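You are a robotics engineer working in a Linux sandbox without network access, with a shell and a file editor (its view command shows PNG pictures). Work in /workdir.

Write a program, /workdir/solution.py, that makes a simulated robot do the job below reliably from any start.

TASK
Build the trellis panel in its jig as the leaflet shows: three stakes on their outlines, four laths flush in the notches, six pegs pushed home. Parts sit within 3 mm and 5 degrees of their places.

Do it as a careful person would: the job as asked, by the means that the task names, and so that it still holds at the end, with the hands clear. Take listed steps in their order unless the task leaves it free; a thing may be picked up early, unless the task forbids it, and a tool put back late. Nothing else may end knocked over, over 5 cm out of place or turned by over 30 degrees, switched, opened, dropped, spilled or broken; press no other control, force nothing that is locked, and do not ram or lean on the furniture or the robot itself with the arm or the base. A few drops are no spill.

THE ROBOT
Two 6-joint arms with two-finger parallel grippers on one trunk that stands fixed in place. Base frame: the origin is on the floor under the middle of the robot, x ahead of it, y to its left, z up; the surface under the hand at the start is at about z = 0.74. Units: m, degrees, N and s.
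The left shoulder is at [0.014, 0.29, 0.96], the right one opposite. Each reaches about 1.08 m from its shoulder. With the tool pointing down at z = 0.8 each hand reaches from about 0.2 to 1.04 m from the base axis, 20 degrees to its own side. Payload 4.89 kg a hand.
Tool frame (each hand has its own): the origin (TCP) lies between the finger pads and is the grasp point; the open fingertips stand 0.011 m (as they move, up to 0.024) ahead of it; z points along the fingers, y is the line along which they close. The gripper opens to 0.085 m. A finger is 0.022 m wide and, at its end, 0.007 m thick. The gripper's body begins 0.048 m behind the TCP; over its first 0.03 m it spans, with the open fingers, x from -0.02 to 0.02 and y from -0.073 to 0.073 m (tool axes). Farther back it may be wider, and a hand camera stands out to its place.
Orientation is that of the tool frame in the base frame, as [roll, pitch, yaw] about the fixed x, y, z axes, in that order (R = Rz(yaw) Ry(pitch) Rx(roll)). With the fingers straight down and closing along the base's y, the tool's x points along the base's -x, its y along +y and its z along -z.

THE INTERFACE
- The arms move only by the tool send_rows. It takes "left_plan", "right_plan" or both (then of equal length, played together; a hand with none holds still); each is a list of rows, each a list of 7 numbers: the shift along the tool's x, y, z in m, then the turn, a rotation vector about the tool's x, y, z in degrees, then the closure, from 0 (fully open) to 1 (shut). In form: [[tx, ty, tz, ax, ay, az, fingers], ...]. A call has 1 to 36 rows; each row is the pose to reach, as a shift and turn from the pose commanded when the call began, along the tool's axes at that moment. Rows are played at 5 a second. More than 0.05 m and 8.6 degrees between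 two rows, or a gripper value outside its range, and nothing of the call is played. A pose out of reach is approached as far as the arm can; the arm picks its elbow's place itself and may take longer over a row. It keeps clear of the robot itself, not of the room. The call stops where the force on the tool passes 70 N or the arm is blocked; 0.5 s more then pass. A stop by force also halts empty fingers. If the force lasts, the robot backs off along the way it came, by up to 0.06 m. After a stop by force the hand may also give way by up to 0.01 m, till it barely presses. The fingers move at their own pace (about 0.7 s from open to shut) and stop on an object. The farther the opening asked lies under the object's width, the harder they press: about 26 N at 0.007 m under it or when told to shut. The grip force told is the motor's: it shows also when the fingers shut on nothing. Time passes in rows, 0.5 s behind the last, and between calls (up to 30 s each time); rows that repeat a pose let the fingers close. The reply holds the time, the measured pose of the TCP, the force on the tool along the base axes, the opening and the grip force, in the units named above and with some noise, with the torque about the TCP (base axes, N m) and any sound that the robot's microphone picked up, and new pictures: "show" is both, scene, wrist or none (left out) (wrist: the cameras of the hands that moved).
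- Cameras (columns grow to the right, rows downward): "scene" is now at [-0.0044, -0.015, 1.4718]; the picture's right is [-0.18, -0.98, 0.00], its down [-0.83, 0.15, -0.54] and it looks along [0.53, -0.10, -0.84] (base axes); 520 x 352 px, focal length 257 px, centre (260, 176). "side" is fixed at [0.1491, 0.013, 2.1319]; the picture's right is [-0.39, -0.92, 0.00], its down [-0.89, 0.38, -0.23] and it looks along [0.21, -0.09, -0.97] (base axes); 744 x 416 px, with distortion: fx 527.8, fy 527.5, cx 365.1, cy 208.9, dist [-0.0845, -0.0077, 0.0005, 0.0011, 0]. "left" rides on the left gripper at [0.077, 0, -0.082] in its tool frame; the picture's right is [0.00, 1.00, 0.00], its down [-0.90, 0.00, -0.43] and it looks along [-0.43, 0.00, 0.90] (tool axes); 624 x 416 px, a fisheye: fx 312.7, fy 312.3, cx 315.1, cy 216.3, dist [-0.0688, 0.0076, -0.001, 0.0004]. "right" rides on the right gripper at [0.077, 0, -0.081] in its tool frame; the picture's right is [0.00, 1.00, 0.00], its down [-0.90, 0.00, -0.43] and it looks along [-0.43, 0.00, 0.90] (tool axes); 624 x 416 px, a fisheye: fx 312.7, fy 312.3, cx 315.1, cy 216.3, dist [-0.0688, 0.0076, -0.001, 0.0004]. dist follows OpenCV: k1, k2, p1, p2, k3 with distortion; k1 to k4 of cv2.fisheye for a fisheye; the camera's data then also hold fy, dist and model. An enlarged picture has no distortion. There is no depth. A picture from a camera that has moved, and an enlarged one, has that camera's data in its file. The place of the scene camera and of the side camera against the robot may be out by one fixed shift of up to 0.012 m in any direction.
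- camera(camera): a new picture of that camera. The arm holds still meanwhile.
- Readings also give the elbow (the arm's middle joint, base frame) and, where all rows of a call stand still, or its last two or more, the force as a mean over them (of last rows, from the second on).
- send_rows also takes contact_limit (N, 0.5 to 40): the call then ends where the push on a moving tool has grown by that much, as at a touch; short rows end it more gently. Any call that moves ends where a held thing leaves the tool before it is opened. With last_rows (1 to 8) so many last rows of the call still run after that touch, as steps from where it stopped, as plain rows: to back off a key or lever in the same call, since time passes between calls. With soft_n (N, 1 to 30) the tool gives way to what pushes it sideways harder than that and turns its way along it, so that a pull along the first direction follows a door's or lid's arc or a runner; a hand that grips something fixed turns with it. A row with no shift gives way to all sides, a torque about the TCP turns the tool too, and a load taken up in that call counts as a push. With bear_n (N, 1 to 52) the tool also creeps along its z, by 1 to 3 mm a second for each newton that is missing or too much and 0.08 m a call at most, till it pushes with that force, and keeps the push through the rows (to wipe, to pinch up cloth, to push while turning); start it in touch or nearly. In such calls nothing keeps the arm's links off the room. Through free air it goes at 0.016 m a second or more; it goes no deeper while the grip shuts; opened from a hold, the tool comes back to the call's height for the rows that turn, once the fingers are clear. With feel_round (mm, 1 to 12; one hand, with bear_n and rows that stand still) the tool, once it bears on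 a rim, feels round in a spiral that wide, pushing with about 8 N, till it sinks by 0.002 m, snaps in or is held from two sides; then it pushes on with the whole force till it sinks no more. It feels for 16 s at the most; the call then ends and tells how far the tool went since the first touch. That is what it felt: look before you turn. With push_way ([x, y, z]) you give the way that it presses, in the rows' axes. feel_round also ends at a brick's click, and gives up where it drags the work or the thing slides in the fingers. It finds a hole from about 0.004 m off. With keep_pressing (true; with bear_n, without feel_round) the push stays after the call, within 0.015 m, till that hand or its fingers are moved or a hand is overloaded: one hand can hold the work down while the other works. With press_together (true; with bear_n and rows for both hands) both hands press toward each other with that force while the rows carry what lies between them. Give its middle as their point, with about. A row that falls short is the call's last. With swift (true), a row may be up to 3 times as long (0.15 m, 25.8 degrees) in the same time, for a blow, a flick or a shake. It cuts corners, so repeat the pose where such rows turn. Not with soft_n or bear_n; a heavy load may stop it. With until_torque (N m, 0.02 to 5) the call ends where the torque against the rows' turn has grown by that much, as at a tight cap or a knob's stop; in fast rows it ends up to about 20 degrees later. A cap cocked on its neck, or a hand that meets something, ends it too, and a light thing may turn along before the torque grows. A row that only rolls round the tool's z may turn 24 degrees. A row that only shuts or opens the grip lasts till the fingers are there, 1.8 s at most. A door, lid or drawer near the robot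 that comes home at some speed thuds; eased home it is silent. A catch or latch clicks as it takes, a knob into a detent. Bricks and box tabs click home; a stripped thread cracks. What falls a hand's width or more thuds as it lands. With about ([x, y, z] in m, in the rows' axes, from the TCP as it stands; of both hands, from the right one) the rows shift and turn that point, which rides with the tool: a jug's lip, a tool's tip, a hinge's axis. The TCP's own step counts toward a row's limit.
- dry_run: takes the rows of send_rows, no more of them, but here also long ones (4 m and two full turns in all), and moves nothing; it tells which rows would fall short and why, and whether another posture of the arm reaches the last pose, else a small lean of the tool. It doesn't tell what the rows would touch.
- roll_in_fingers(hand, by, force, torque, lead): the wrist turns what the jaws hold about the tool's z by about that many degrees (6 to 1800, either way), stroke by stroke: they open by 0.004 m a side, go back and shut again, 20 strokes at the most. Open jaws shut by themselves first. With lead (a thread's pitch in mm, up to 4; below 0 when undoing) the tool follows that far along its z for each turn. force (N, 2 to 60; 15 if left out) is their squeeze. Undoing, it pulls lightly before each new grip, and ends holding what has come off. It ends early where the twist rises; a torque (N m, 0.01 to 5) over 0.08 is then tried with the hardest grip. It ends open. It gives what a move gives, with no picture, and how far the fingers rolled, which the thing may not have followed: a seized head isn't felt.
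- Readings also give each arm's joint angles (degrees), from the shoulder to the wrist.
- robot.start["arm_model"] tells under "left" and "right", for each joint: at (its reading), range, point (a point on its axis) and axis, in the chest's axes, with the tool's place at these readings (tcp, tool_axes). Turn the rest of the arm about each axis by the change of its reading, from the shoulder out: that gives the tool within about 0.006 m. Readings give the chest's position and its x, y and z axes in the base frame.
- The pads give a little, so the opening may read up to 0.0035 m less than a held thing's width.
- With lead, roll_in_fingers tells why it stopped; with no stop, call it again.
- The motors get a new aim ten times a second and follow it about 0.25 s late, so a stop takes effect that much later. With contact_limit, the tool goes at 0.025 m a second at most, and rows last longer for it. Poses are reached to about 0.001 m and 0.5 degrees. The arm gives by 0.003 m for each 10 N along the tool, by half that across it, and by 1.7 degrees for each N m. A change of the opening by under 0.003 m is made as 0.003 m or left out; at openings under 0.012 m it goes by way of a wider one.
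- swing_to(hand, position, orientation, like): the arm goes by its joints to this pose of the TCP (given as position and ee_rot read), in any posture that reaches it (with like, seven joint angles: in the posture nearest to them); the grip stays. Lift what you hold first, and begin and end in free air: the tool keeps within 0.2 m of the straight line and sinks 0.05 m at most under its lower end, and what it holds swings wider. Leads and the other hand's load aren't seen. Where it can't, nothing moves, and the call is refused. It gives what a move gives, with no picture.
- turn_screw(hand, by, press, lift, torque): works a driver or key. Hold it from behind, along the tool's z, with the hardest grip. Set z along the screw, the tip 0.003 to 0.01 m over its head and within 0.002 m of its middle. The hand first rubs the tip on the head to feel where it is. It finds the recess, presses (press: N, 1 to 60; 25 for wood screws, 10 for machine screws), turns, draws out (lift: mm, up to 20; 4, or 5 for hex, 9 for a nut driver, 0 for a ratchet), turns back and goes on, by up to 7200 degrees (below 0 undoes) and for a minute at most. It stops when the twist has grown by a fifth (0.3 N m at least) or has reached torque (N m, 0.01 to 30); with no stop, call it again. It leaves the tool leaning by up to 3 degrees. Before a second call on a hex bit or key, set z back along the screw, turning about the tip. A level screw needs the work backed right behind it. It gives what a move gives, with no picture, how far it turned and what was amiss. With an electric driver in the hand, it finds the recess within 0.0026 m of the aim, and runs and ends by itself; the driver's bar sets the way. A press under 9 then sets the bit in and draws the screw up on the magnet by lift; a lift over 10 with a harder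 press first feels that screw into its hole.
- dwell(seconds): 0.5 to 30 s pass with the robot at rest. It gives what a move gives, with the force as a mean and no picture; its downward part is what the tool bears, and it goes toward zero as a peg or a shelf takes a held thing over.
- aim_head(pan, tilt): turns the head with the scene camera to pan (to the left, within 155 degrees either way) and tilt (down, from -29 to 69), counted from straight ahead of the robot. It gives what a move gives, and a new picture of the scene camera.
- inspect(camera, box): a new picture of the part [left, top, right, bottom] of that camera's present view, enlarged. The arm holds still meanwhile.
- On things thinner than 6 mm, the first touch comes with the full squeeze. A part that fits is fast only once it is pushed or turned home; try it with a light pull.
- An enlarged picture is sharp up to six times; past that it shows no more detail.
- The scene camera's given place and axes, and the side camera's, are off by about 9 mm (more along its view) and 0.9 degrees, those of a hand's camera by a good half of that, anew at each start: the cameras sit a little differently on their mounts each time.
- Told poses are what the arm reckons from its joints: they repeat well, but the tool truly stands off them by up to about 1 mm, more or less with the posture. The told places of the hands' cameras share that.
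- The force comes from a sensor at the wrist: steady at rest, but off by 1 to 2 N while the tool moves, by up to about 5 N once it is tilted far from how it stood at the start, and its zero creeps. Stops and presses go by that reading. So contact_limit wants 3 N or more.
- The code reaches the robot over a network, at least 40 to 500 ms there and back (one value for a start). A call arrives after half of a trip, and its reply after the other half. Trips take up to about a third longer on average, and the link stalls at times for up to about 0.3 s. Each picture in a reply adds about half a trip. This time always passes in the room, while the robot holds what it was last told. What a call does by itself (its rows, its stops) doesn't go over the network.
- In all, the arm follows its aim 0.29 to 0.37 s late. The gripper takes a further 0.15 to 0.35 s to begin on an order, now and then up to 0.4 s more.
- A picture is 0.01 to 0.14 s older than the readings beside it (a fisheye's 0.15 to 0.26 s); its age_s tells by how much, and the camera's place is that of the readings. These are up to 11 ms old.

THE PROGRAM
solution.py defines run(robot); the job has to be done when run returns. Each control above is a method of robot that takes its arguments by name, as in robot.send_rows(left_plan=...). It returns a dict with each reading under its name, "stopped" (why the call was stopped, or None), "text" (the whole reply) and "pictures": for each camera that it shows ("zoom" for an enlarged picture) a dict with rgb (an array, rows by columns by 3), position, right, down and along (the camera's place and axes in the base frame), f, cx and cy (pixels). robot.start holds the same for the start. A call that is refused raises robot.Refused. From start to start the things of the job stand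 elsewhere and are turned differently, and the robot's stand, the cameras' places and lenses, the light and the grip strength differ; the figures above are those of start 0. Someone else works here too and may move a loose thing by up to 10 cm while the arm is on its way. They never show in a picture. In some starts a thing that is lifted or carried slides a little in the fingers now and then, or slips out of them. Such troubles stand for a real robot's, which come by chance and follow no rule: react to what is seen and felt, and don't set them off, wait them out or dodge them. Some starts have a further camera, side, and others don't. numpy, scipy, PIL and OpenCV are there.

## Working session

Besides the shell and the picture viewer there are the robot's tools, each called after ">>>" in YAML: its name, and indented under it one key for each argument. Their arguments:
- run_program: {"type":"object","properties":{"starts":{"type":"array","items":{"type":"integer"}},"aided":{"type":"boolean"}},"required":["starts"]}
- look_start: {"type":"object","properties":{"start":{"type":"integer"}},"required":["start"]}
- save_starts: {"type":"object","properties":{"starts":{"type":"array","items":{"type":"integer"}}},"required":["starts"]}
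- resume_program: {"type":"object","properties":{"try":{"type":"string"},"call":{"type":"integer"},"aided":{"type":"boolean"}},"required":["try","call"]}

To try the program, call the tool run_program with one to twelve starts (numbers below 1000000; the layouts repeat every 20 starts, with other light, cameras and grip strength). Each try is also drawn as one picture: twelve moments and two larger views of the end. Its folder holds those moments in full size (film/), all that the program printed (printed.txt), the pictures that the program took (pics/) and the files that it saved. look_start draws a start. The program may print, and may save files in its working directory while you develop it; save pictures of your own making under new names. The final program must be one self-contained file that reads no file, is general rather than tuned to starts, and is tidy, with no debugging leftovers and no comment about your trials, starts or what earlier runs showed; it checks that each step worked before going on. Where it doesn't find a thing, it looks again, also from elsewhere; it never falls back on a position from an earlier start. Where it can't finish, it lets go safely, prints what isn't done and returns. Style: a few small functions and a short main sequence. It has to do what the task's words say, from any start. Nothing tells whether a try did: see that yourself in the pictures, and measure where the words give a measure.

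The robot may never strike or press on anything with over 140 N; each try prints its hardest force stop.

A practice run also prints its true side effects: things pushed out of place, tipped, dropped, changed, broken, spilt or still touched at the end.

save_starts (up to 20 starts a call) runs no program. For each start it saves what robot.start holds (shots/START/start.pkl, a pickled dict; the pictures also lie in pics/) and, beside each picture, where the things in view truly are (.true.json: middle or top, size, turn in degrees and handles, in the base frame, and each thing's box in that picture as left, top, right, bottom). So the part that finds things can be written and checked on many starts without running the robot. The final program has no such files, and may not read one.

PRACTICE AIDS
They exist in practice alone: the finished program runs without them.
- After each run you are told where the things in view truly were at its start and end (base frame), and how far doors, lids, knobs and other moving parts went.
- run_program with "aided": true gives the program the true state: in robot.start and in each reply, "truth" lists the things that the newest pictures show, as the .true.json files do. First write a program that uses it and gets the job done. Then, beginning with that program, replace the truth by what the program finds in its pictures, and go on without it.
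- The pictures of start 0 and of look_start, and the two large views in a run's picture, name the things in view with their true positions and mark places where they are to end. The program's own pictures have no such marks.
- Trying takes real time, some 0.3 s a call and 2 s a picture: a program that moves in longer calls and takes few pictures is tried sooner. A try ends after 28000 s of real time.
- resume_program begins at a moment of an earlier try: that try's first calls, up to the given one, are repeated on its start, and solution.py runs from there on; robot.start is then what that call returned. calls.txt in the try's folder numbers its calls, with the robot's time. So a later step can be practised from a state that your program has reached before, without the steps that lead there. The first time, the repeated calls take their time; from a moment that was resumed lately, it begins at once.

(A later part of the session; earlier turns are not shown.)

```bash
cd /workdir; cat src/d_hand.py src/e_cell.py
```

```text
# ---------------------------------------------------------------- the arms

@functools.lru_cache(maxsize=64)
def hand_points(opening):
    """Points on the hand's fingers, body, camera and wrist."""
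    boxes = [lattice(xs, (-0.025, 0.025), (0.075, 0.135)).reshape(-1, 3) for xs in ((-0.105, -0.06), (0.03, 0.058))]
    edges = [np.linspace(start, end, int(norm(end - start) / 0.004) + 2)
             for solid in finger_solids(opening) + boxes for start, end in itertools.combinations(solid, 2)]
    return np.vstack([*edges, *(circle(0.045, z) for z in (0.08, 0.12, 0.16, 0.2, 0.25, 0.3))])


def aimed(point, distance, yaw=0.0, pitch=0.0, roll=0.0):
    """The hand's pose from which its camera sees a point from that far, a little above the picture's middle."""
    return pose(*point, yaw, pitch, roll) @ pose(0.077 - 0.2 * distance, 0, 0.98 * distance - 0.082)


class Hand:
    """One arm with its gripper and camera. Its pose is the measured one, its aim the commanded one."""

    def __init__(self, robot, name):
        self.robot, self.name = robot, name
        self.read(robot.start)
        self.closure = 0.0
        self.shoulder = np.add(robot.start["chest position"], robot.start["arm_model"][name]["point"][0])
        self.home = pose(0.42, np.copysign(0.62, self.shoulder[1]), TABLE + 0.34)
        self.mount = inv(self.pose) @ told_place(robot.start["pictures"][name])
        self.mat_colour = np.full(3, 90.0)
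        self.jig = None

    def read(self, reply):
        roll, pitch, yaw = reply[self.name + "_ee_rot"]
        self.pose = self.aim = pose(*reply[self.name + "_position"], yaw, pitch, roll) @ TOOL_AXES
        self.opening, self.reply = reply[self.name + "_width"], reply

    def bearing(self, place):
        """The heading of the arm's upright plane for a pose of the hand."""
        x, y, _ = apply(place, (0, 0, 0.242)) - self.shoulder
        return np.degrees(np.arctan2(y, x) + np.copysign(np.arcsin(0.134 / max(np.hypot(x, y), 0.134)), self.shoulder[1]))

    def margin(self, place):
        """Roughly how far a pose lies within the arm's reach, with the forearm off the trunk and the bench."""
        bearing = self.bearing(place)
        outward, normal = pose(yaw=bearing)[:3, :2].T
        link = unit(np.cross(normal, place[:3, 2]))
        wrist = apply(place, (0, 0, 0.242)) - 0.1 * link
        stretch = np.hypot((wrist - self.shoulder) @ outward, wrist[2] - self.shoulder[2])
        twist = np.degrees(np.arctan2(link @ place[:3, 1], link @ place[:3, 0]))
        across = -bearing * np.sign(self.shoulder[1])
        return min(0.8 - stretch, 3 * (stretch - 0.16), (160 - abs(twist)) / 200, (53 - across) / 200, wrist[2] - TABLE - 0.11)

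    def path(self, start, goal, step):
        """Poses along a straight line; the wrist turns the way that its stops allow."""
        turns = [self.bearing(end) + wrap(heading(end) - self.bearing(end)) for end in (start, goal)]
        leans = [pose(yaw=-turn)[:3, :3] @ end[:3, :3] for turn, end in zip(turns, (start, goal))]
        lean = Rotation.from_matrix(leans[0].T @ leans[1]).as_rotvec()
        shift = goal[:3, 3] - start[:3, 3]
        count = int(max(norm(shift) / step, (abs(turns[1] - turns[0]) + np.degrees(norm(lean))) / 7)) + 1
        return [pose(*start[:3, 3] + share * shift, turns[0] + share * (turns[1] - turns[0]))
                @ frame(leans[0], 0) @ nudge(np.r_[0, 0, 0, share * lean])
                for share in np.arange(1, count + 1) / count]

    def play(self, poses, **options):
        """Goes through the poses. Only a move that feels for contact may be stopped."""
        for first in range(0, len(poses), 24):
            batch = (self.path(self.pose, poses[first], 0.045) + poses[first + 1:first + 24])[:36]
            rows = [[*map(float, np.concatenate(offset(self.aim @ TOOL_AXES, place @ TOOL_AXES))), self.closure]
                    for place in batch]
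            try:
                self.read(self.robot.send_rows(**{self.name + "_plan": rows}, **options))
            except self.robot.Refused as refusal:
                raise Failed(f"the {self.name} arm refused a move: {refusal}") from refusal
            if "contact_limit" in options:
                if self.reply["stopped"]:
                    return
                self.aim = batch[-1]
            elif self.reply["stopped"]:
                raise Failed(self.reply["stopped"].split(";")[0])

    def move(self, goal, step=0.04, rest=0, **options):
        self.play(self.path(self.pose, goal, step) + [goal] * rest, **options)

    def settle(self, goal):
        """Goes to the goal and takes out what error is left."""
        for _ in range(4):
            self.move(goal, 0.02, rest=2)
            shift, turn = map(norm, offset(self.pose, goal))
            if shift < 0.00025 and turn < 0.16:
                break
        if shift > 0.003 or turn > 2:
            raise Failed(f"the {self.name} hand doesn't get to its place")

    def feel(self, goal, limit=4.0, beyond=0.0, step=0.0015):
        """Creeps down to the goal, or beyond it, till it touches something; gives its height over the goal."""
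        self.move(pose(z=-beyond) @ goal, step, contact_limit=limit)
        return self.pose[2, 3] - goal[2, 3]

    def rise(self, height, step=0.01):
        self.move(pose(z=height) @ self.pose, step)

    def set_fingers(self, opening):
        closure = float(np.clip(1 - opening / WIDE, 0, 1))
        if closure != self.closure:
            self.closure = closure
            self.play([self.aim] * 3)

    def holds(self):
        return self.reply[self.name + "_grasp_force"] > 6 and self.opening > 0.004

    def check_grip(self, part):
        if not self.holds():
            raise Failed(f"the {self.name} hand doesn't hold the {part.name}")

    def look(self):
        self.play([self.aim] * 2, show="wrist")
        return View(self.reply["pictures"][self.name], self.pose, self.opening, self.mount, self.mat_colour)


# ---------------------------------------------------------------- the workplace

SIGHTS = ((0, 0.27, 0, 15, 0), (0, 0.2, 0, -22, 0), (0.08, 0.17, -30, 0, 15), (0.04, 0.19, -80, -20, 0),
          (0, 0.2, -90, 10, 0), (-0.08, 0.17, 30, 0, -15), (-0.04, 0.19, 80, -20, 0), (0, 0.2, 90, 25, 0))
NO_LOAD = np.empty((0, 3))
Find = namedtuple("Find", "part place views")
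Built = namedtuple("Built", "part seat view_before")


class Cell:
    """The two hands, what stands in their way, and the parts that are built in so far."""

    def __init__(self, robot):
        self.hands = [Hand(robot, "left"), Hand(robot, "right")]
        self.active, self.leaflet, self.last_seen = None, pose(x=2), np.array([0.4, 0, TABLE])
        self.built, self.failed_grips, self.vain_searches = [], [], 0
        self.overview = self.as_built = None

    @property
    def jig(self):
        return self.hands[0].jig

    def nearest_hand(self, point):
        return self.hands[int(point[1] < 0)]

    def other(self, hand):
        return self.hands[hand is self.hands[0]]

    def trespass(self, place, points):
        """How deep these points at a pose get into the space of the leaflet or behind it."""
        back, aside, up = apply(inv(self.leaflet) @ place, points).T
        return max(np.min([0.23 - abs(aside), 0.28 - up, back + 0.0075 - 0.364 * up], 0).max(), 0)

    def allows(self, hand, place, points):
        return hand.margin(place) > 0 and not self.trespass(place, points)

    def near(self, hand, *places):
        """The first of these poses that is allowed, or else the nearest allowed one at the same height."""
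        points = hand_points(WIDE)
        ways = unit((apply(places[0], (0, 0, 0.242)) - hand.shoulder) * (1, 1, 0)), np.array([1, 0, 0])
        shifts = sorted(np.arange(-0.5, 0.3, 0.01), key=abs)
        options = (pose(*shift * way) @ place for shift in shifts for place in places for way in ways)
        return next((option for option in options if self.allows(hand, option, points)), hand.home)

    def travel(self, hand, goal, load=NO_LOAD):
        """Takes the hand up, round the leaflet and down to the goal, with the other hand out of its way."""
        if self.active not in (None, hand):
            self.park()
        self.active = hand
        points = np.vstack([hand_points(hand.opening), load])

        def lifted(place):
            return pose(z=max(TABLE + 0.055 - apply(place, points)[:, 2].min(), 0)) @ place

        def drawn_back(place, gap):
            return pose(*min(-gap - offset(self.leaflet, place)[0][0], 0) * self.leaflet[:3, 0]) @ place

        start, end = lifted(hand.pose), lifted(goal)
        stops = [[start, end]] + [[start, drawn_back(start, gap), drawn_back(end, gap), end] for gap in (0.1, 0.2, 0.3)]
        routes = [[lifted(place) for leg in zip(via, via[1:]) for place in hand.path(*leg, 0.04)] for via in stops]
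        if start[2, 3] > hand.pose[2, 3] + 0.002:
            hand.move(start, 0.02)
        hand.play(min(routes, key=lambda route: max(self.trespass(place, points) for place in route) // 0.002))
        if end[2, 3] > goal[2, 3] + 0.001:
            hand.move(goal, 0.02)

    def park(self):
        if self.active:
            self.travel(self.active, self.active.home)
        self.active = None

    def look_from(self, hand, *places):
        self.travel(hand, self.near(hand, *places))
        hand.set_fingers(WIDE)
        return hand.look()

    def look_down(self, point, distance=0.38, yaw=0):
        return self.look_from(self.nearest_hand(point), aimed(point, distance, yaw, 10))

    def get_bearings(self):
        """Finds the jig and the leaflet, and calibrates both hands' cameras on the jig."""
        for hand in self.hands:
            hand.move(self.near(hand, pose(*hand.pose[:2, 3], TABLE + 0.36)))
            self.travel(hand, hand.home)
        for hand in self.hands:
            if not any(self.find_jig(hand, y) for y in (0, -0.2, 0.2)):
                raise Failed(f"the {hand.name} hand's camera can't make out the jig")

    def find_jig(self, hand, y):
        view = self.look_from(hand, aimed((0.62, y, TABLE), 0.48, 0, 10))
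        jig, match = spot_jig(view)
        if match < 0.6:
            return False
        hand.mat_colour, centre = mat_colour(view, jig), jig[:3, 3]
        self.leaflet = spot_leaflet(self.look_from(hand, aimed(centre + (0.16, 0.04, 0), 0.48, 0, -8)), jig)
        views = [self.look_from(hand, aimed(centre + (-0.02, aside, 0), *sight)) for aside, *sight in SIGHTS]
        mount, jig, quality = calibrate(views, hand.mount)
        note("calibrated", hand.name, jig[:3, 3] * 1000, heading(jig), quality, self.leaflet[:3, 3], heading(self.leaflet))
        if quality > 0.62:
            hand.mount, hand.jig = mount, jig
        return quality > 0.62

    def on_jig(self, points):
        return np.all(abs(apply(inv(self.jig), points)[..., :2]) < (0.2, 0.08), -1)

    def off_jig(self, view, points):
        """Whether the view's rays through these points pass beside the panel."""
        return ~self.on_jig(points) & ~self.on_jig(points + 0.05 * (view.camera[:3, 3] - points))

    def loose(self, view, points):
        """Where the overview may show a loose part: off the jig, or where it has changed since the last part went in."""
        change = [np.log((view.sample(view.rgb[..., channel], points) + 15)
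                         / (self.as_built.sample(self.as_built.rgb[..., channel], points) + 15)) for channel in range(3)]
        return np.maximum(self.off_jig(view, points), ramp(np.abs(change).max(0), 0.1, 0.2))

    def survey(self):
        self.overview = self.look_down(self.jig[:3, 3])
        self.as_built = self.as_built or self.overview

    def record(self, part, seat):
        self.built.append(Built(part, seat, self.as_built))
        self.as_built, self.failed_grips, self.vain_searches = None, [], 0

    def forget(self, built):
        self.built = [other for other in self.built if other is not built]
        self.as_built = built.view_before

    def is_built(self, part, place):
        return any(kind is part and same_spot(part, self.jig @ seat, place) for kind, seat, _ in self.built)

    def sightings(self, part):
        """Rough poses of loose parts with their scores, from the jig outward; after a vain search, from other sides."""
        spots = part.spot(self.overview, self.loose)
        yield from sorted(spots, key=lambda spot: norm(spot[0][:2, 3] - self.jig[:2, 3]) - self.on_jig(spot[0][:3, 3]))
        yaw, distance = ((0, 0.38), (50, 0.3), (-50, 0.3))[self.vain_searches % 3]
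        lookouts = self.jig[:3, 3] + lattice((-0.18, 0.06), (-0.36, 0, 0.36), [-PLATE]).reshape(-1, 3)
        for point in sorted(lookouts, key=lambda point: norm(point - self.last_seen)):
            spots = part.spot(self.look_down(point, distance, yaw), (lambda view, points: 1) if yaw else self.off_jig)
            yield from sorted(spots, key=lambda spot: -spot[1])

    def finds(self, part):
        """The loose parts of a kind, examined one by one. Doubtful sightings are examined if nothing else is found."""
        seen, doubtful, found = [], [], False

        def candidates():
            for rough, score in self.sightings(part):
                if score > 0.84 or (self.on_jig(rough[:3, 3]) and not self.vain_searches):
                    yield rough
                else:
                    doubtful.append((rough, score))
            limit = len(seen) + 12
            doubtful.sort(key=lambda spot: -spot[1])
            yield from (rough for rough, _ in doubtful if not found and len(seen) < limit)

        for rough in candidates():
            known = any(same_spot(part, other, rough) for other in seen) or self.is_built(part, rough)
            if not known and self.trespass(rough, [(0, 0, 0)]) < 0.025:
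                find = self.examine(part, rough)
                seen.append(find.place if find else rough)
                if find:
                    found = True
                    yield find

    def examine(self, part, rough):
        """Looks at a spot from three sides; gives the loose part that is there, if any."""
        point = rough[:3, 3]
        views = [self.look_from(self.nearest_hand(point), *(aimed(point, part.viewing_distance, yaw, pitch)
                                                            for pitch in (-22, 0, 20))) for yaw in (70, 0, -70)]
        kind, place, match = recognise(part, views, rough)
        note("examined", part.name, rough[:3, 3] * 1000, place[:3, 3] * 1000, heading(place), place[2, :3], kind.roll, match)
        return Find(kind, place, views) if match > 0.55 and not self.is_built(part, place) else None

    def intruder(self, part, seat):
        """A peg that lies on the jig, or stands where the part or the fingers beside it are to go."""
        def in_the_way(place, doubt):
            gap = abs(offset(self.jig @ seat, place)[0]) - part.extent - doubt
            return self.on_jig(place[:3, 3]) or np.all(gap[:2] < (0.022, 0.026))

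        finds = (self.examine(PEG, rough) for rough, _ in PEG.spot(self.overview, self.loose) if in_the_way(rough, 0.008))
        return next((find for find in finds if find and in_the_way(find.place, 0)), None)

    def known_floor(self, points):
        """The height of the bench, the jig or the panel under these points."""
        local = apply(inv(self.jig), points)
        height = jig_height(local)
        for part, seat, _ in self.built:
            under = np.all(abs(apply(inv(seat), local)[:, :2]) < part.extent[:2], -1)
            height[under] = np.maximum(height[under], seat[2, 3] + part.extent[2])
        return TABLE + PLATE + height

    def floor(self, views, points):
        """How high things may stand under these points; beside the jig, only mat that is seen counts as bare."""
        bare = np.any([view.sample(view.mat, points * (1, 1, 0) + (0, 0, TABLE)) > 0.5 for view in views], 0)
        height = self.known_floor(points)
        return np.where((height > TABLE + 0.001) | bare, height, TABLE + 0.028)


def same_spot(part, place, other):
    shift = pose(yaw=-heading(place))[:2, :2] @ (other - place)[:2, 3]
    return np.all(abs(shift) < part.extent[:2] + 0.003)
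```

```bash
cd /workdir; cat src/f_plan.py src/g_job.py
```

```text
# ---------------------------------------------------------------- planning a move

Plan = namedtuple("Plan", "cost find hand grip opening target")
NO_PLAN = Plan(np.inf, *[None] * 5)
CLEAN, BEARABLE = 6, 30


def blocked(cell, views, place, points):
    """The area, in squares of 4 mm, where the hand's points may meet something; endless where they surely do."""
    points = apply(pose(z=0.002) @ place, points)
    points = points[points[:, 2] < TABLE + 0.045]
    if np.any(points[:, 2] < cell.known_floor(points)):
        return np.inf
    return len(np.unique(points[points[:, 2] < cell.floor(views, points), :2] // 0.004, axis=0))


def strain(hand, place):
    return 0.004 * abs(heading(place)) + 15 * max(0.07 - hand.margin(place), 0) + 1 - place[2, 2]


def pick_options(cell, find):
    """The ways to take a part, the cheapest first. Grips like one that has failed there cost more."""
    part, place, views = find
    tried = [grip for spot, grip in cell.failed_grips if same_spot(part, place, spot)]
    options = []
    for grip, cost in part.grips(place):
        for other in tried:
            cost += 12 if norm(offset(other, grip)[0]) < 0.012 and abs(other[:3, 1] @ grip[:3, 1]) > 0.9 else 4
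        width = 2 * abs(apply(inv(grip) @ place, part.corners)[:, 1]).max()
        for opening, tightness in ((round(width + 0.012, 3), 0), (round(width + 0.005, 3), 1)):
            points = hand_points(opening)
            total = cost + tightness + blocked(cell, views, grip, points)
            options += [Plan(total + strain(hand, grip), find, hand, grip, opening, None)
                        for hand in cell.hands if total < BEARABLE and cell.allows(hand, grip, points)]
    return sorted(options, key=lambda option: option.cost)


def plan_move(cell, find, targets, target_views=()):
    """The cheapest way to take a part to one of the poses that targets gives for a hand.

    A peg may be let go of when it is half way into its hole.
    """
    points, best = hand_points(find.part.width + 0.008), NO_PLAN
    short = pose(z=0.007 if find.part is PEG and not target_views else 0)
    for option in pick_options(cell, find):
        for target in targets(option.hand) if option.cost < best.cost else ():
            goal = target @ inv(find.place) @ option.grip
            cost = option.cost + strain(option.hand, goal) if goal[2, 2] > 0.8 else np.inf
            if cost < best.cost and cell.allows(option.hand, goal, points):
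                if not blocked(cell, target_views, short @ goal, points):
                    best = option._replace(cost=cost, target=target)
    return best


def plan_turn(cell, find):
    """The cheapest way to hold up a stick that lies on another face, so that the other hand can turn and put it back."""
    part, place, views = find
    points, plans = hand_points(0.032), [NO_PLAN]
    for option in pick_options(cell, find) if place[2, 3] < TABLE + 0.01 else ():
        side, landing = np.sign(option.hand.shoulder[1]), option.grip @ pose(-2 * part.hold)
        meeting = pose(cell.jig[0, 3] - 0.15, 0, TABLE + 0.08, roll=-45 * side) @ pose(z=0.019)
        shown = meeting @ inv(option.grip) @ place
        top = (shown @ pose(roll=part.roll))[:3, 2]
        if top @ (0, -side, 1) > -0.5 and cell.allows(cell.other(option.hand), landing, points):
            plans.append(option._replace(cost=option.cost + 2 * blocked(cell, views, landing, points), target=shown))
    return min(plans, key=lambda plan: plan.cost)


def plan_onward(cell, find, seat):
    """The cheapest way to take a part to its seat, or to turn it if it has to be turned first."""
    if find.part.roll:
        return plan_turn(cell, find)
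    return plan_move(cell, find, lambda hand: [hand.jig @ seat @ pose(yaw=yaw) for yaw in find.part.turns])


def plan_aside(cell, find, seat=None):
    """The cheapest way to put a part on bare mat in front of the jig, so that it can go on to its seat from there."""
    part, front = find.part, np.array([cell.jig[0, 3] - 0.17, 0, TABLE])
    views = [cell.look_down(front - (0.04, 0, 0), 0.36)]
    attitude = np.eye(4) if find.place[2, 2] > 0.7 else frame(find.place[:3, :3], 0)
    attitude[2, 3] = 0.0005 - apply(attitude, part.corners)[:, 2].min()
    room = lattice(*[np.arange(-half, half, 0.008) for half in part.extent + 0.022]).reshape(-1, 3)

    def suits(target):
        free = cell.floor(views, apply(target, room)).max() < TABLE + 0.001
        return free and (seat is None or plan_onward(cell, Find(part, target, views), seat).cost < CLEAN)

    for back, aside in itertools.product((0, -0.05, 0.025, -0.025, -0.1, -0.15), (0, -0.07, 0.07, -0.14, 0.14)):
        targets = list(filter(suits, (pose(*front + (back, aside, 0), yaw) @ attitude for yaw in range(0, 360, 30))))
        plan = plan_move(cell, find, lambda hand: targets, views) if targets else NO_PLAN
        if plan is not NO_PLAN:
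            return plan
    return NO_PLAN


def choose(cell, part, seat):
    """The loose part to go on with: one that has fallen on the jig or can go straight in, else the freest."""
    finds = []
    for find in cell.finds(part):
        if cell.on_jig(find.place[:3, 3]) or plan_onward(cell, find, seat).cost < CLEAN:
            return find
        finds.append(find)
    if not finds:
        cell.vain_searches += 1
        raise Failed(f"no loose {part.name} was found")
    return min(finds, key=lambda find: (pick_options(cell, find) + [NO_PLAN])[0].cost)


# ---------------------------------------------------------------- handling a part

AIM_SHIFTS = ((0, 0), (0, 0), (0.0012, 0), (-0.0012, 0), (0, 0.0012), (0, -0.0012))


def pick(cell, plan):
    """Takes the part after a last look; gives its pose in the hand."""
    hand, (part, place, views) = plan.hand, plan.find
    cell.travel(hand, pose(z=0.05) @ plan.grip)
    hand.set_fingers(plan.opening)
    view = hand.look()
    match = fit(part, [view], place, (0.002, 0.002, 0.002, 2, 2, 2), (6, 3, 2))[2].mean()
    note("hover", match)
    if match < 0.5:
        raise Failed(f"the {part.name} is no longer where it was")
    refined = fit(part, [view, *views], place, (0.002, 0.002, 0.0005, 0.1, 0.1, 1), (4, 2))[0]
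    grip = refined @ inv(place) @ plan.grip
    hand.settle(pose(z=0.02) @ grip)
    if hand.feel(grip, step=0.003) > 0.004:
        raise Failed(f"the {hand.name} hand meets something above the {part.name}")
    held = inv(hand.pose) @ refined
    hand.set_fingers(0)
    note("grip", (grip[2, 3] - hand.pose[2, 3]) * 1000, hand.opening, hand.reply[hand.name + "_grasp_force"])
    hand.check_grip(part)
    hand.rise(0.02, 0.007)
    return held


def bring(cell, plan, held, height):
    plan.hand.check_grip(plan.find.part)
    cell.travel(plan.hand, pose(z=height) @ plan.target @ inv(held), apply(held, plan.find.part.corners))


def put_down(cell, plan, held):
    bring(cell, plan, held, 0.02)
    plan.hand.feel(plan.target @ inv(held), 3, 0.002)
    plan.hand.check_grip(plan.find.part)


def line_up(hand, part, held, target):
    """Sees how the part lies in the fingers and where a peg's hole is; gives both poses."""
    view = hand.look()
    hand.check_grip(part)
    guesses = [hand.pose @ pose(x, 0, z) @ held for x in (0, -0.005, 0.005) for z in (0, -0.004)]
    place, match = best_fit(part, [view], guesses, part.play_in_hand, whole=False)
    note("in hand", offset(hand.pose @ held, place)[0] * 1000, offset(hand.pose @ held, place)[1], match)
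    if match < 0.5:
        raise Failed(f"the {part.name} has shifted in the fingers")
    if part is PEG:
        hole, _, hits = fit(HOLE, [view], target, (0.003, 0.003, 0.0001, 0.1, 0.1, 0.1), (6, 3, 2))
        note("hole", (hole - target)[:3, 3] * 1000, hits.mean())
        target = hole if hits.mean() > 0.6 else target
    return inv(hand.pose) @ place, target


def insert(cell, plan, held):
    """Lowers the held part into its seat. A stick that catches is rubbed round; a part that misses is aimed anew."""
    hand, part = plan.hand, plan.find.part
    for shift in AIM_SHIFTS:
        bring(cell, plan, held, 0.035)
        held, target = line_up(hand, part, held, plan.target)
        goal = pose(*shift) @ target @ inv(held)
        hand.settle(pose(z=part.depth + 0.004) @ goal)
        height = hand.feel(goal, 6, 0.001)
        note("lowered", offset(goal, hand.pose)[0] * 1000)
        if part is not PEG and height > 0.002:
            hand.play([pose(*step) @ hand.pose for step in circle(0.001, count=8)] * 2 + [hand.pose] * 3, bear_n=12)
            height = hand.pose[2, 3] - goal[2, 3]
            note("rubbed", offset(goal, hand.pose)[0] * 1000)
        hand.check_grip(part)
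        if height < part.depth - 0.004:
            return
        hand.rise(0.015)
    raise Failed(f"the {part.name} doesn't go into its place")


def hand_over(cell, plan, held):
    """Passes the stick to the other hand, which grips its next pair of faces and puts it back where it lay."""
    giver, taker, part = plan.hand, cell.other(plan.hand), plan.find.part
    bring(cell, plan, held, 0)
    giver.settle(plan.target @ inv(held))
    giver.check_grip(part)
    _, y, z = apply(held, (0, 0, part.extent[2] / 2 - 0.004))
    quarter = pose(-2 * part.hold, y, z, roll=np.copysign(90, giver.shoulder[1])) @ pose(z=0.019)
    grip = taker.jig @ inv(giver.jig) @ giver.pose @ quarter
    try:
        taker.set_fingers(0.045)
        taker.move(grip @ pose(z=0.07))
        taker.settle(grip @ pose(z=0.03))
        taker.move(grip, 0.003, contact_limit=4)
        taker.set_fingers(0)
        note("taken over", offset(grip, taker.pose)[0] * 1000, taker.opening, taker.reply[taker.name + "_ft_force"])
    finally:
        cell.active = taker if taker.holds() else giver
        free = cell.other(cell.active)
        free.set_fingers(0.045)
        free.move(free.pose @ pose(z=0.07), 0.02)
        free.move(free.home)
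    held = pose(2 * part.hold) @ held if cell.active is taker else held
    put_down(cell, plan._replace(hand=cell.active, target=plan.find.place), held)


def carry(cell, plan, finish):
    """Takes a part, finishes with it as given and lets go. If that fails, the part is put back where it lay."""
    held = None
    try:
        held = pick(cell, plan)
        finish(cell, plan, held)
    except Failed:
        cell.failed_grips.append((plan.find.place, plan.grip))
        if held is not None and plan.hand.holds():
            put_down(cell, plan._replace(target=plan.find.place), held)
        raise
    finally:
        cell.last_seen, hand = plan.find.place[:3, 3], cell.active
        hand.set_fingers(min(hand.opening + 0.008, plan.opening))
        hand.rise(0.04)


def poise(cell, spot, views=()):
    """Brings shut fingertips over the point that spot gives for a hand; gives the hand and its pose at a touch."""
    points, hands = hand_points(0), sorted(cell.hands, key=lambda hand: hand is not cell.active)
    options = [(hand, pose(*spot(hand), yaw) @ pose(x, y, fingertip(0)))
               for y, x, yaw, hand in itertools.product((0, 0.004, -0.004), (0, 0.008, -0.008), (0, 90, -90), hands)]
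    costs = [blocked(cell, views, goal, points) if cell.allows(hand, goal, points) else np.inf for hand, goal in options]
    if min(costs) == np.inf:
        raise Failed("neither hand gets at the part")
    hand, goal = options[np.argmin(costs)]
    cell.travel(hand, pose(z=0.03) @ goal)
    hand.set_fingers(0)
    hand.settle(pose(z=0.015) @ goal)
    return hand, goal


def press_home(cell, part, seat):
    """Presses on the part's top, and checks by the fingertips' height that the part is there and fully down."""
    for along in part.press_points:
        hand, goal = poise(cell, lambda hand: apply(hand.jig @ seat, (along, 0, part.extent[2])))
        for push in (8, 20, 40):
            height = hand.feel(goal, push, 0.004 + 0.0003 * push)
            note("pressed", push, height * 1000, hand.reply[hand.name + "_ft_force"][2])
            if height < 0.0015:
                break
        hand.rise(0.025)
        if not -0.004 < height < 0.002:
            raise Failed(f"the {part.name}'s top is {1000 * height:+.0f} mm from its place")


def drag(cell, find):
    """Draws a part that can't be gripped where it lies toward free space, under the shut fingertips."""
    body = apply(find.place, find.part.corners)
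    room = np.vstack([body + step for step in circle(0.012, count=8)])
    way = min(np.vstack([circle(0.012, count=12), circle(0.025, count=12)]),
              key=lambda way: 8 * cell.floor(find.views, body + 0.5 * way).sum() + cell.floor(find.views, room + way).sum())
    note("drag", way * 1000)
    x, y, _ = apply(find.place, (find.part.hold, 0, 0))
    hand, goal = poise(cell, lambda hand: (x, y, body[:, 2].max()), find.views)
    if hand.feel(goal, 4, 0.004) < 0.004:
        hand.move(pose(*way) @ hand.pose, 0.003, bear_n=6)
    hand.rise(0.025)
    cell.failed_grips.clear()


# ---------------------------------------------------------------- the job

STEPS = [*((STAKE, pose(0, v, 0.008)) for v in ROWS),
         *((DRILLED_LATH, pose(u, 0, 0.008, 90)) for u in DRILLED),
         *((LONG_LATH, pose(u, 0, 0.008, 90)) for u in NOTCHES if u not in DRILLED),
         *((PEG, pose(u, v, 0.022)) for u in DRILLED for v in ROWS)]


def work_toward(cell, part, seat):
    """Seats a part, or else makes the one move that has to come first. Gives whether the part is home."""
    cell.survey()
    intruder = part is not PEG and cell.intruder(part, seat)
    find = intruder or choose(cell, part, seat)
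    direct = NO_PLAN if intruder else plan_onward(cell, find, seat)
    aside = NO_PLAN if direct.cost < CLEAN else plan_aside(cell, find, None if intruder else seat)
    note("plans", *[f"{k}:{p.cost:.1f},{p.hand.name},{heading(p.grip):.0f},{p.grip[2, 2]:.2f},{p.opening}" for k, p in (("direct", direct), ("aside", aside)) if p.hand])
    if min(direct.cost, aside.cost) >= BEARABLE:
        drag(cell, find)
    elif direct.cost >= min(aside.cost + CLEAN, BEARABLE):
        carry(cell, aside, put_down)
        cell.last_seen = aside.target[:3, 3]
    elif find.part.roll:
        carry(cell, direct, hand_over)
    else:
        carry(cell, direct, insert)
        press_home(cell, part, seat)
        return True
    return False


def build_in(cell, part, seat):
    for _ in range(12):
        try:
            if work_toward(cell, part, seat):
                return cell.record(part, seat)
        except Failed as trouble:
            print(f"{part.name}: {trouble}")
            note("FAILED", trouble)
            if cell.vain_searches > 2:
                break
    raise Failed(f"a {part.name} could not be built in")


def come_out(cell):
    """The long laths and pegs that neither look nor feel as if they were still in place."""
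    cell.survey()
    aslant = cell.look_from(cell.active, *(aimed(cell.jig[:3, 3], 0.33, 0, 0, roll) for roll in (25, -25)))
    for built in [built for built in cell.built if built.part in (LONG_LATH, PEG)]:
        if not all(built.part.shows_at(view, cell.jig @ built.seat) for view in (cell.overview, aslant)):
            try:
                note("doubt", built.part.name)
                press_home(cell, built.part, built.seat)
            except Failed as trouble:
                print(f"{built.part.name}: {trouble}")
                yield built


def make_good(cell):
    """Checks the finished panel, and builds in anew what has come out."""
    for _ in range(4):
        built = next(come_out(cell), None)
        if built is None:
            return
        cell.forget(built)
        build_in(cell, built.part, built.seat)
    raise Failed("parts keep coming out")


def run(robot):
    cell = Cell(robot)
    try:
        cell.get_bearings()
        for part, seat in STEPS:
            build_in(cell, part, seat)
        make_good(cell)
        print("The panel is built.")
    except Failed as trouble:
        missing = [part.name for part, seat in STEPS if not any(seat is built.seat for built in cell.built)]
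        print(f"Stopped, as {trouble}. Not in place: {', '.join(missing)}.")
    with contextlib.suppress(Failed):
        cell.park()
```

```bash
cd /workdir; cat src/dev.py src/dev2.py mk.sh ed.py mkres.py; cat w/lg.py w/sm.py w/cl.py; ls; ls w x
```

```text
import pickle as _pk, time as _tm
np.set_printoptions(precision=2, suppress=True, linewidth=170)
class _Rec:
    def __init__(s, robot):
        s.robot = robot; s.start = robot.start; s.Refused = robot.Refused; s.log = []; s.add('start', {}, robot.start)
    def add(s, n, kw, r):
        q = dict(r); q['pictures'] = {c: {k: (cv2.imencode('.png', v)[1] if k == 'rgb' else v) for k, v in p.items()} for c, p in r.get('pictures', {}).items()}
        s.log.append((n, kw, q))
    def __getattr__(s, n):
        def f(**kw):
            r = getattr(s.robot, n)(**kw); s.add(n, kw, r)
            if r.get('stopped') and 'as much as was asked' not in r['stopped']: note('!!stop', r['stopped'][:150])
            if 'sound' in r['text'] or 'heard' in r['text']: note('!!sound', [l for l in r['text'].split('\n') if 'sound' in l or 'heard' in l])
            return r
        return f
_NOTES = open('notes.txt', 'w')
def note(*a):
    print(len(REC.log) - 1, *[round(float(x), 3) if isinstance(x, (float, np.floating)) else x[:50] if isinstance(x, str) and 'as was asked' in x else x for x in a], file=_NOTES, flush=True)
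_run = run
_init = Cell.__init__
def _keep(s, robot):
    global CELL
    CELL = s; _init(s, robot)
Cell.__init__ = _keep
def run(robot):
    global REC
    REC = rec = _Rec(robot)
    try: _run(rec)
    finally:
        _pk.dump(rec.log, open('log.pkl', 'wb'))
        _pk.dump({h.name: (h.mount, h.jig, h.mat_colour) for h in CELL.hands} | {'leaflet': CELL.leaflet}, open('cal.pkl', 'wb'))
        note('end', rec.log[-1][2].get('clock'))


import pickle as _pk, time as _tm
np.set_printoptions(precision=2, suppress=True, linewidth=170)
class _Rec:
    def __init__(s, robot):
        s.robot = robot; s.start = robot.start; s.Refused = robot.Refused; s.log = []; s.add('start', {}, robot.start)
    def add(s, n, kw, r):
        q = dict(r); q['pictures'] = {c: {k: (cv2.imencode('.png', v)[1] if k == 'rgb' else v) for k, v in p.items()} for c, p in r.get('pictures', {}).items()}
        s.log.append((n, kw, q))
    def __getattr__(s, n):
        def f(**kw):
            r = getattr(s.robot, n)(**kw); s.add(n, kw, r)
            if r.get('stopped') and 'as much as was asked' not in r['stopped']: note('!!stop', r['stopped'][:150])
            if 'sound' in r['text'] or 'heard' in r['text']: note('!!sound', [l for l in r['text'].split('\n') if 'sound' in l or 'heard' in l])
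            return r
        return f
_NOTES = open('notes.txt', 'w')
def note(*a):
    print(len(REC.log) - 1, *[round(float(x), 3) if isinstance(x, (float, np.floating)) else x[:50] if isinstance(x, str) and 'as was asked' in x else x for x in a], file=_NOTES, flush=True)
_run = run
_init = Cell.__init__
def _keep(s, robot):
    global CELL
    CELL = s; _init(s, robot)
Cell.__init__ = _keep
def run(robot):
    global REC
    REC = rec = _Rec(robot)
    try: _run(rec)
    finally:
        _pk.dump(rec.log, open('log.pkl', 'wb'))
        _pk.dump({h.name: (h.mount, h.jig, h.mat_colour) for h in CELL.hands} | {'leaflet': CELL.leaflet}, open('cal.pkl', 'wb'))
        note('end', rec.log[-1][2].get('clock'))
_bring, _dropped = bring, set()
def bring(cell, plan, held, height):
    rng = np.random.default_rng(int(cell.jig[0, 3] * 1e6) + len(cell.built))
    if len(cell.built) not in _dropped and rng.random() < 0.45 and height > 0.03:
        _dropped.add(len(cell.built))
        hand = plan.hand
        path = hand.path(hand.pose, plan.target @ inv(held), 0.01)
        spot = path[int(len(path) * rng.uniform(0.3, 0.99))] @ pose(roll=rng.uniform(-25, 25))
        load = apply(held, plan.find.part.corners)
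        spot = pose(z=TABLE + 0.056 - apply(spot, np.vstack([load, hand_points(WIDE)]))[:, 2].min()) @ spot
        if cell.allows(hand, spot, hand_points(WIDE)):
            cell.travel(hand, spot, load)
            hand.set_fingers(0.045)
            note("!!DROP", plan.find.part.name, offset(cell.jig, hand.pose @ held)[0] * 1000)
            raise Failed("dropped for the test")
    _bring(cell, plan, held, height)
cd /workdir; cat src/[a-g]_*.py src/${1:-dev.py} > solution.py; python -m py_compile solution.py
def sub(f,a,b,n=1):
    s=open('/workdir/src/'+f).read(); assert s.count(a)>=1,(f,a); assert n==0 or s.count(a)==n,(f,a,s.count(a)); open('/workdir/src/'+f,'w').write(s.replace(a,b))
def cut(f,a,b,new):
    s=open('/workdir/src/'+f).read(); i=s.index(a); j=s.index(b,i) if b else len(s); open('/workdir/src/'+f,'w').write(s[:i]+new+s[j:])
"""mkres.py RUN CALL SCRIPT : solution.py that restores the calibration of RUN and runs SCRIPT's exp(cell)"""
import sys,pickle,glob,numpy as np
run,call,script=sys.argv[1],int(sys.argv[2]),sys.argv[3]
d='/workdir/runs/'+run
L=pickle.load(open(d+'/log.pkl','rb')); cal=pickle.load(open(d+'/cal.pkl','rb'))
s0=L[0][2]
if len(sys.argv)>4: s0=pickle.load(open('/workdir/runs/'+sys.argv[4]+'/log.pkl','rb'))[0][2]
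clos={h:([0.0]+[k[h+'_plan'][-1][6] for n,k,r in L[:call+1] if k.get(h+'_plan')])[-1] for h in('left','right')}
tl=lambda a: None if a is None else np.asarray(a).tolist()
base={'arm_model':s0['arm_model'],'chest position':s0['chest position']}
pics={h:{k:(tl(v) if not isinstance(v,str) else v) for k,v in s0['pictures'][h].items() if k in('right','down','along','position')} for h in('left','right')}
src=''.join(open(f).read() for f in sorted(glob.glob('/workdir/src/[a-g]_*.py')))+open('/workdir/src/dev.py').read()
src+=f'''
def _run(robot):
    robot.start = dict(robot.start) | {base!r} | {{'pictures': {pics!r}}}
    cell = Cell(robot)
    cal = {({h:[tl(x) for x in cal[h]] for h in('left','right')})!r}
    for hand in cell.hands:
        hand.mount, hand.jig, hand.mat_colour = map(np.array, cal[hand.name]); hand.closure = {clos!r}[hand.name]
    cell.leaflet = np.array({tl(cal['leaflet'])!r})
    exp(cell)
'''+open(script).read()
open('/workdir/solution.py','w').write(src)
import pickle,cv2,numpy as np,glob
def log(run):
    f=glob.glob(f'/workdir/runs/{run}*/log.pkl')[0] if '/' not in run else run
    L=pickle.load(open(f,'rb'))
    for n,kw,r in L:
        for p in r['pictures'].values():
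            p['rgb']=cv2.imdecode(p['rgb'],1)
    return L
import os
from core import *
from mont import mont
class Run:
    def __init__(s,run):
        s.dir=glob.glob(f'/workdir/runs/{run}')[0] if '_' in run else glob.glob(f'/workdir/runs/{run}*')[0]
        s.L=pickle.load(open(s.dir+'/log.pkl','rb')); s.cal=pickle.load(open(s.dir+'/cal.pkl','rb'))
    def pics(s,a=0,b=10**9): return [i for i,(n,k,r) in enumerate(s.L) if r['pictures'] and a<=i<=b and i>0]
    def view(s,i):
        r=s.L[i][2]; h=[k for k in r['pictures'] if k in('left','right')][0]; p=dict(r['pictures'][h]); p['rgb']=cv2.imdecode(p['rgb'],1)
        v=View(p,hpose(r,h),r[h+'_width'],s.cal[h][0],s.cal[h][2]); v.name=h; v.jig=s.cal[h][1]; return v
def crop(v,centre,size,k,things=()):
    im=cv2.resize(v.picture['rgb'],None,fx=k,fy=k,interpolation=cv2.INTER_CUBIC)
    for part,place,col in things:
        p,a=contour(part,place,v)
        for q in v.project(p): cv2.circle(im,tuple(np.int32((q+.5)*k*16-8)),20,col,-1,cv2.LINE_AA,4)
    c=np.clip(v.project(centre),size/2,np.array([624,416])-size/2); x,y=np.int32((c-size/2)*k)
    return im[y:y+size*k,x:x+size*k]
class _Fake:
    def __init__(s,start): s.start=start
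def mkcell(R,built=0):
    s0=R.L[0][2]
    if 'left' not in s0['pictures'] or 'arm_model' not in s0: s0=pickle.load(open(sorted(glob.glob('/workdir/runs/0[1-9]*_'+R.dir.split('_')[-1]+'/log.pkl'))[0],'rb'))[0][2]
    c=Cell(_Fake(s0))
    for h in c.hands: h.mount,h.jig,h.mat_colour=R.cal[h.name]
    c.leaflet=R.cal['leaflet']; c.built=[Built(p,s,None) for p,s in STEPS[:built]]
    return c
import sys,glob,re
for d in sorted(glob.glob(f'/workdir/runs/{sys.argv[1]}_start*'),key=lambda d:int(d.split('start')[1])):
    N=[l.rstrip() for l in open(d+'/notes.txt')]
    ev=[l[:110] for l in N if re.search(r'FAILED|!!|drag|doubt',l)]
    nums=lambda l:[float(x) for x in re.findall(r'-?\d+\.\d*',l)]
    big=[l[:80] for l in N if ' in hand' in l and (max(map(abs,nums(l)[:3]))>2.5 or max(map(abs,nums(l)[3:6]))>3 or nums(l)[6]<0.75)]
    hi=[l for l in N if 'pressed' in l and 'pressed 8' not in l]
    print(d.split('/')[-1],N[-1],'aside',sum('aside' in l for l in N),'rub',sum('rubbed' in l for l in N),'ins',sum('lowered' in l for l in N),'exam',sum('examined' in l for l in N),'cal',[nums(l)[4] for l in N if 'calibrated' in l])
    for l in sorted(ev+big+hi,key=lambda l:int(l.split()[0]))[:int(sys.argv[2]) if len(sys.argv)>2 else 8]: print('    ',l)
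from lg import *
import sys
R=Run(sys.argv[1])
for i in range(int(sys.argv[2]),int(sys.argv[3])+1):
    n,kw,r=R.L[i]; h='left' if 'left_plan' in kw else 'right'; P=hpose(r,h)
    print(i,h[0],len(kw[h+'_plan']),kw.get('contact_limit',''),'P' if r['pictures'] else '',np.round(P[:3,3]*1000,1),'hd',round(heading(P)),'z',P[:3,2],r[h+'_width'],r[h+'_ft_force'],*((r[h+'_wrist_torque'],np.round(r[h+'_joint angles']),r[h+'_elbow']) if len(sys.argv)>4 else ()),(r['stopped'] or '')[11:18])
__pycache__
ed.py
mk.sh
mkres.py
pics
runs
shots
solution.py
src
src_v1
src_v2
src_v3
start0
w
x
w:
C.pkl
C2.pkl
a.png
b.png
ba.py
base.py
cam.py
cl.py
col.py
core.py
data.py
ds.py
f.png
lay.py
lg.py
meas.py
mont.py
sc0.png
sc1.png
sc2.png
sc3.png
sm.py
t1.py
t10.py
t11.py
t2.py
t3.py
t4.py
t5.py
t6.py
t7.py
t8.py
t9.py
truth.py
v1.py
x.npy
z0.png
z1.png
z2.png

x:
e1.py
e2.py
last.py
roll.py
```

```bash
cd /workdir; cp -r src src_v4; cat w/core.py w/mont.py w/t10.py w/truth.py; python w/sm.py 031 60 | cut -c1-130; du -sh runs; df -h . | tail -1
```

```text
import glob
for _f in sorted(glob.glob('/workdir/src/[a-g]_*.py')): exec(compile(open(_f).read(),_f,'exec'))
np.set_printoptions(precision=2, suppress=True, linewidth=170)
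def hpose(r,name):
    roll,pitch,yaw=r[name+'_ee_rot']; return pose(*r[name+'_position'],yaw,pitch,roll)@TOOL_AXES
def note(*a): pass
import cv2,numpy as np
def mont(ims,cols,out,scale=1,labels=None):
    H=max(i.shape[0] for i in ims);W=max(i.shape[1] for i in ims)
    t=[]
    for k,i in enumerate(ims):
        c=np.zeros((H,W,3),np.uint8);c[:i.shape[0],:i.shape[1]]=i[:,:,::-1] if i.ndim==3 else i[:,:,None]
        if scale!=1:c=cv2.resize(c,None,fx=scale,fy=scale,interpolation=cv2.INTER_AREA if scale<1 else cv2.INTER_CUBIC)
        cv2.putText(c,str(k if labels is None else labels[k]),(4,18),0,.6,(0,255,255),1);t.append(c)
    while len(t)%cols:t.append(t[0]*0)
    cv2.imwrite(out,np.vstack([np.hstack(t[i:i+cols]) for i in range(0,len(t),cols)]))
# re-recognise examined sticks of a batch: shares per hypothesis
from lg import *
import sys,re,time
for run in sys.argv[1:]:
    R=Run(run); out=[]
    for l in open(R.dir+'/notes.txt'):
        m=re.match(r'(\d+) examined (stake|drilled lath|long lath) \[(.*?)\] \[(.*?)\] (\S+) .* (\S+)$',l.strip())
        if not m or float(m[6])<0.55 or (os.environ.get('S') and m[2]!='stake'): continue
        i=int(m[1]); part={'stake':STAKE,'drilled lath':DRILLED_LATH,'long lath':LONG_LATH}[m[2]]
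        V=[R.view(k) for k in R.pics(0,i)[-3:]]; p=np.array(m[4].split(),float)/1000
        P=pose(*p[:2],0.748,float(m[5])); res=[]
        for kind in [part,*part.rolled()]:
            pl,mt=best_fit(kind,V,[P@pose(0,y,0,yaw) for y in ((0,) if kind is part else (0,-0.004,0.004)) for yaw in (0,180)],ON_BENCH); res.append(mt)
            if kind is part: d=(pl[:3,3]-p)*1000
        out.append('%s %s>%s'%(m[2][0],m[6][:4],'/'.join('%d'%(100*x) for x in res)))
    print(run,' | '.join(out))
import json,glob
def truth(s):
    T={}
    for f in glob.glob(f'/workdir/shots/{s}/pics/*.true.json'):
        for t in json.load(open(f))['things']:
            T[(t['name'],tuple(t['centre']))]=t
    return sorted(T.values(),key=lambda t:(t['name'],t['centre']))
if __name__=='__main__':
  for s in range(20):
    print('--',s)
    T=truth(s)
    for n in sorted({t['name'] for t in T}):
        if n in('masking tape',):continue
        print('  ',n[:9],' '.join('(%d,%d,%d%s)'%(t['centre'][0]*1000,t['centre'][1]*1000,t['yaw'],'' if t['tilt']==0 else ' tilt%s'%t['tilt']) for t in T if t['name']==n),{(tuple(t['size']),tuple(t['foot_top_z'])) for t in T if t['name']==n} if s<3 else {t['foot_top_z'][0] for t in T if t['name']==n})
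031_start40 1115 end 3116.1 aside 0 rub 0 ins 6 exam 74 cal [0.743, 0.744]
     117 !!DROP stake [-24.71 110.16  53.64]
     119 FAILED dropped for the test
     198 drag [-21.65 -12.5    0.  ]
     230 !!DROP stake [-13.41  92.62  58.53]
     232 FAILED dropped for the test
     257 drag [-21.65 -12.5    0.  ]
     389 !!DROP drilled lath [108.02  20.59  52.28]
     391 FAILED dropped for the test
     463 !!DROP long lath [33.72 51.6  56.22]
     465 FAILED dropped for the test
     573 FAILED no loose long lath was found
     674 FAILED no loose long lath was found
     704 !!stop stopped in row 6 (right hand): the force on the tool passed its limit at 70 N (the readings are fro
     704 FAILED stopped in row 6 (right hand): the force on the tool passed its limit at 70 N (the readings are fro
     766 !!stop stopped in row 17 (left hand): the force on the tool passed its limit at 70 N (the readings are fro
     766 FAILED stopped in row 17 (left hand): the force on the tool passed its limit at 70 N (the readings are fro
     797 !!stop stopped in row 6 (right hand): the force on the tool passed its limit at 70 N (the readings are fro
     797 FAILED stopped in row 6 (right hand): the force on the tool passed its limit at 70 N (the readings are fro
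     833 !!stop stopped in row 17 (left hand): the force on the tool passed its limit at 70 N (the readings are fro
     833 FAILED stopped in row 17 (left hand): the force on the tool passed its limit at 70 N (the readings are fro
     857 !!stop stopped in row 22 (right hand): the force on the tool passed its limit at 83 N (the readings are fr
     857 FAILED stopped in row 22 (right hand): the force on the tool passed its limit at 83 N (the readings are fr
     900 !!stop stopped in row 15 (right hand): the force on the tool passed its limit at 70 N (the readings are fr
     900 FAILED stopped in row 15 (right hand): the force on the tool passed its limit at 70 N (the readings are fr
     968 !!stop stopped in row 17 (left hand): the force on the tool passed its limit at 70 N (the readings are fro
     968 FAILED stopped in row 17 (left hand): the force on the tool passed its limit at 70 N (the readings are fro
     1005 !!stop stopped in row 20 (left hand): the force on the tool passed its limit at 91 N (the readings are fr
     1005 FAILED stopped in row 20 (left hand): the force on the tool passed its limit at 91 N (the readings are fr
     1036 !!stop stopped in row 6 (right hand): the force on the tool passed its limit at 70 N (the readings are fr
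     1036 FAILED stopped in row 6 (right hand): the force on the tool passed its limit at 70 N (the readings are fr
     1114 FAILED no loose long lath was found
031_start42 1019 end 2452.9 aside 3 rub 0 ins 13 exam 34 cal [0.754, 0.752]
     117 !!DROP stake [ 7.4  48.24 51.61]
     119 FAILED dropped for the test
     199 FAILED no loose stake was found
     223 FAILED no loose stake was found
     259 FAILED the stake is no longer where it was
     377 !!DROP stake [-1.52 91.17 53.43]
     379 FAILED dropped for the test
     470 !!DROP drilled lath [112.75 -33.36  51.83]
     472 FAILED dropped for the test
     658 !!DROP long lath [289.23 -33.94  55.68]
     660 FAILED dropped for the test
     729 !!DROP peg [-158.79  -32.87   64.09]
     731 FAILED dropped for the test
031_start49 1544 end 3663.4 aside 2 rub 2 ins 20 exam 91 cal [0.741, 0.772]
     58 drag [25.  0.  0.]
     140 !!DROP stake [14.59 91.3  53.73]
     142 FAILED dropped for the test
     225 FAILED no loose stake was found
     504 FAILED the left hand meets something above the long lath
     582 in hand [ 3.48 -0.88 -4.71] [ 1.7   2.42 -0.01] 0.971
     644 FAILED the peg doesn't go into its place
     673 in hand [ 1.62 -1.12 -2.69] [ 1.97  0.12 -0.04] 1.0
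     827 !!DROP peg [27.79 12.11 63.88]
     829 FAILED dropped for the test
     842 drag [ -6.   -10.39   0.  ]
     865 drag [ 0. 12.  0.]
     888 drag [ -0. -12.   0.]
     911 drag [  6.   -10.39   0.  ]
     934 drag [-12.   0.   0.]
     957 drag [ -0. -12.   0.]
     980 drag [ 0. 12.  0.]
     1003 drag [ -0. -12.   0.]
     1278 FAILED no loose peg was found
     1401 FAILED no loose peg was found
     1543 FAILED no loose peg was found
031_start50 925 end 1838.8 aside 1 rub 0 ins 18 exam 28 cal [0.755, 0.738]
     269 !!DROP drilled lath [150.56  10.2   56.84]
     271 FAILED dropped for the test
     396 !!DROP long lath [264.94  63.88  52.86]
     398 FAILED dropped for the test
     469 !!DROP peg [-161.72  -62.8    65.01]
     471 FAILED dropped for the test
     543 !!DROP peg [-155.64    7.15   65.03]
     545 FAILED dropped for the test
     612 in hand [ 3.47 -0.   -3.93] [-0.08  3.1   0.04] 0.97
     678 in hand [ 3.46 -0.34 -4.09] [-0.55  3.35  0.04] 0.971
     751 !!DROP peg [-5.44 87.68 65.79]
     753 FAILED dropped for the test
     867 !!DROP peg [73.79 72.66 65.34]
     869 FAILED dropped for the test
     894 in hand [ 2.62 -0.17 -0.95] [-0.41  0.25 -0.  ] 0.975
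031_start54 1666 end 4064.6 aside 3 rub 2 ins 24 exam 84 cal [0.753, 0.741]
     166 !!DROP stake [ 23.44 102.38  52.38]
     168 FAILED dropped for the test
     194 drag [-25.   0.   0.]
     273 !!DROP drilled lath [135.34  38.28  52.72]
     275 FAILED dropped for the test
     555 !!DROP peg [-173.6    20.41   64.66]
     557 FAILED dropped for the test
     583 in hand [ 5.05  0.42 -1.32] [-0.36  2.51  0.  ] 0.976
     603 in hand [ 2.51 -0.1  -0.55] [ 0.56  3.75 -0.01] 0.951
     646 FAILED the peg doesn't go into its place
     703 in hand [ 4.72  0.25 -1.6 ] [-0.19  4.66 -0.01] 0.976
     762 !!DROP peg [-195.34  108.15   64.91]
     764 FAILED dropped for the test
     795 in hand [ 1.96  0.45 -2.66] [-1.3   1.01  0.03] 1.0
     841 in hand [ 1.77  0.79 -2.87] [-1.86 -0.26  0.02] 1.0
     851 in hand [ 3.41 -0.18 -4.4 ] [ 0.99  3.53 -0.  ] 0.971
     866 FAILED the peg's top is -6 mm from its place
     899 in hand [ 1.81  0.82 -2.76] [-2.14  0.05  0.02] 0.97
     1006 !!DROP peg [28.06 87.3  61.24]
     1008 FAILED dropped for the test
     1095 in hand [ 2.51 -0.02 -0.53] [-0.68  3.49 -0.01] 1.0
     1181 drag [-12.5  -21.65   0.  ]
     1181 FAILED neither hand gets at the part
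     1219 drag [-12.5  -21.65   0.  ]
     1219 FAILED neither hand gets at the part
     1263 drag [-12.5  -21.65   0.  ]
     1263 FAILED neither hand gets at the part
     1307 drag [-12.5  -21.65   0.  ]
     1307 FAILED neither hand gets at the part
     1359 drag [-12.5  -21.65   0.  ]
     1359 FAILED neither hand gets at the part
     1403 drag [-12.5  -21.65   0.  ]
     1403 FAILED neither hand gets at the part
     1455 drag [-12.5  -21.65   0.  ]
     1455 FAILED neither hand gets at the part
     1493 drag [-12.5  -21.65   0.  ]
     1493 FAILED neither hand gets at the part
     1531 drag [-12.5  -21.65   0.  ]
     1531 FAILED neither hand gets at the part
     1583 drag [-12.5  -21.65   0.  ]
     1583 FAILED neither hand gets at the part
     1627 drag [-12.5  -21.65   0.  ]
     1627 FAILED neither hand gets at the part
     1665 drag [-12.5  -21.65   0.  ]
     1665 FAILED neither hand gets at the part
031_start56 299 end 848.6 aside 0 rub 1 ins 2 exam 15 cal [0.738, 0.741]
     67 !!stop stopped in row 5 (right hand): the held thing left the tool; the commanded pose is now the measured 
     69 FAILED stopped in row 5 (right hand): the held thing left the tool
     147 !!DROP stake [-110.54   88.19   52.89]
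     149 FAILED dropped for the test
     184 in hand [2.84 0.42 1.36] [ 0.   -3.07  0.16] 0.846
     195 in hand [-2.65 -0.34  0.98] [ 0.   -0.52  0.21] 0.385
     201 FAILED the stake has shifted in the fingers
     229 FAILED no loose stake was found
     258 FAILED no loose stake was found
     298 FAILED no loose stake was found
5.7G	runs
/dev/vda        252G  7.2G   75G   9% /
```

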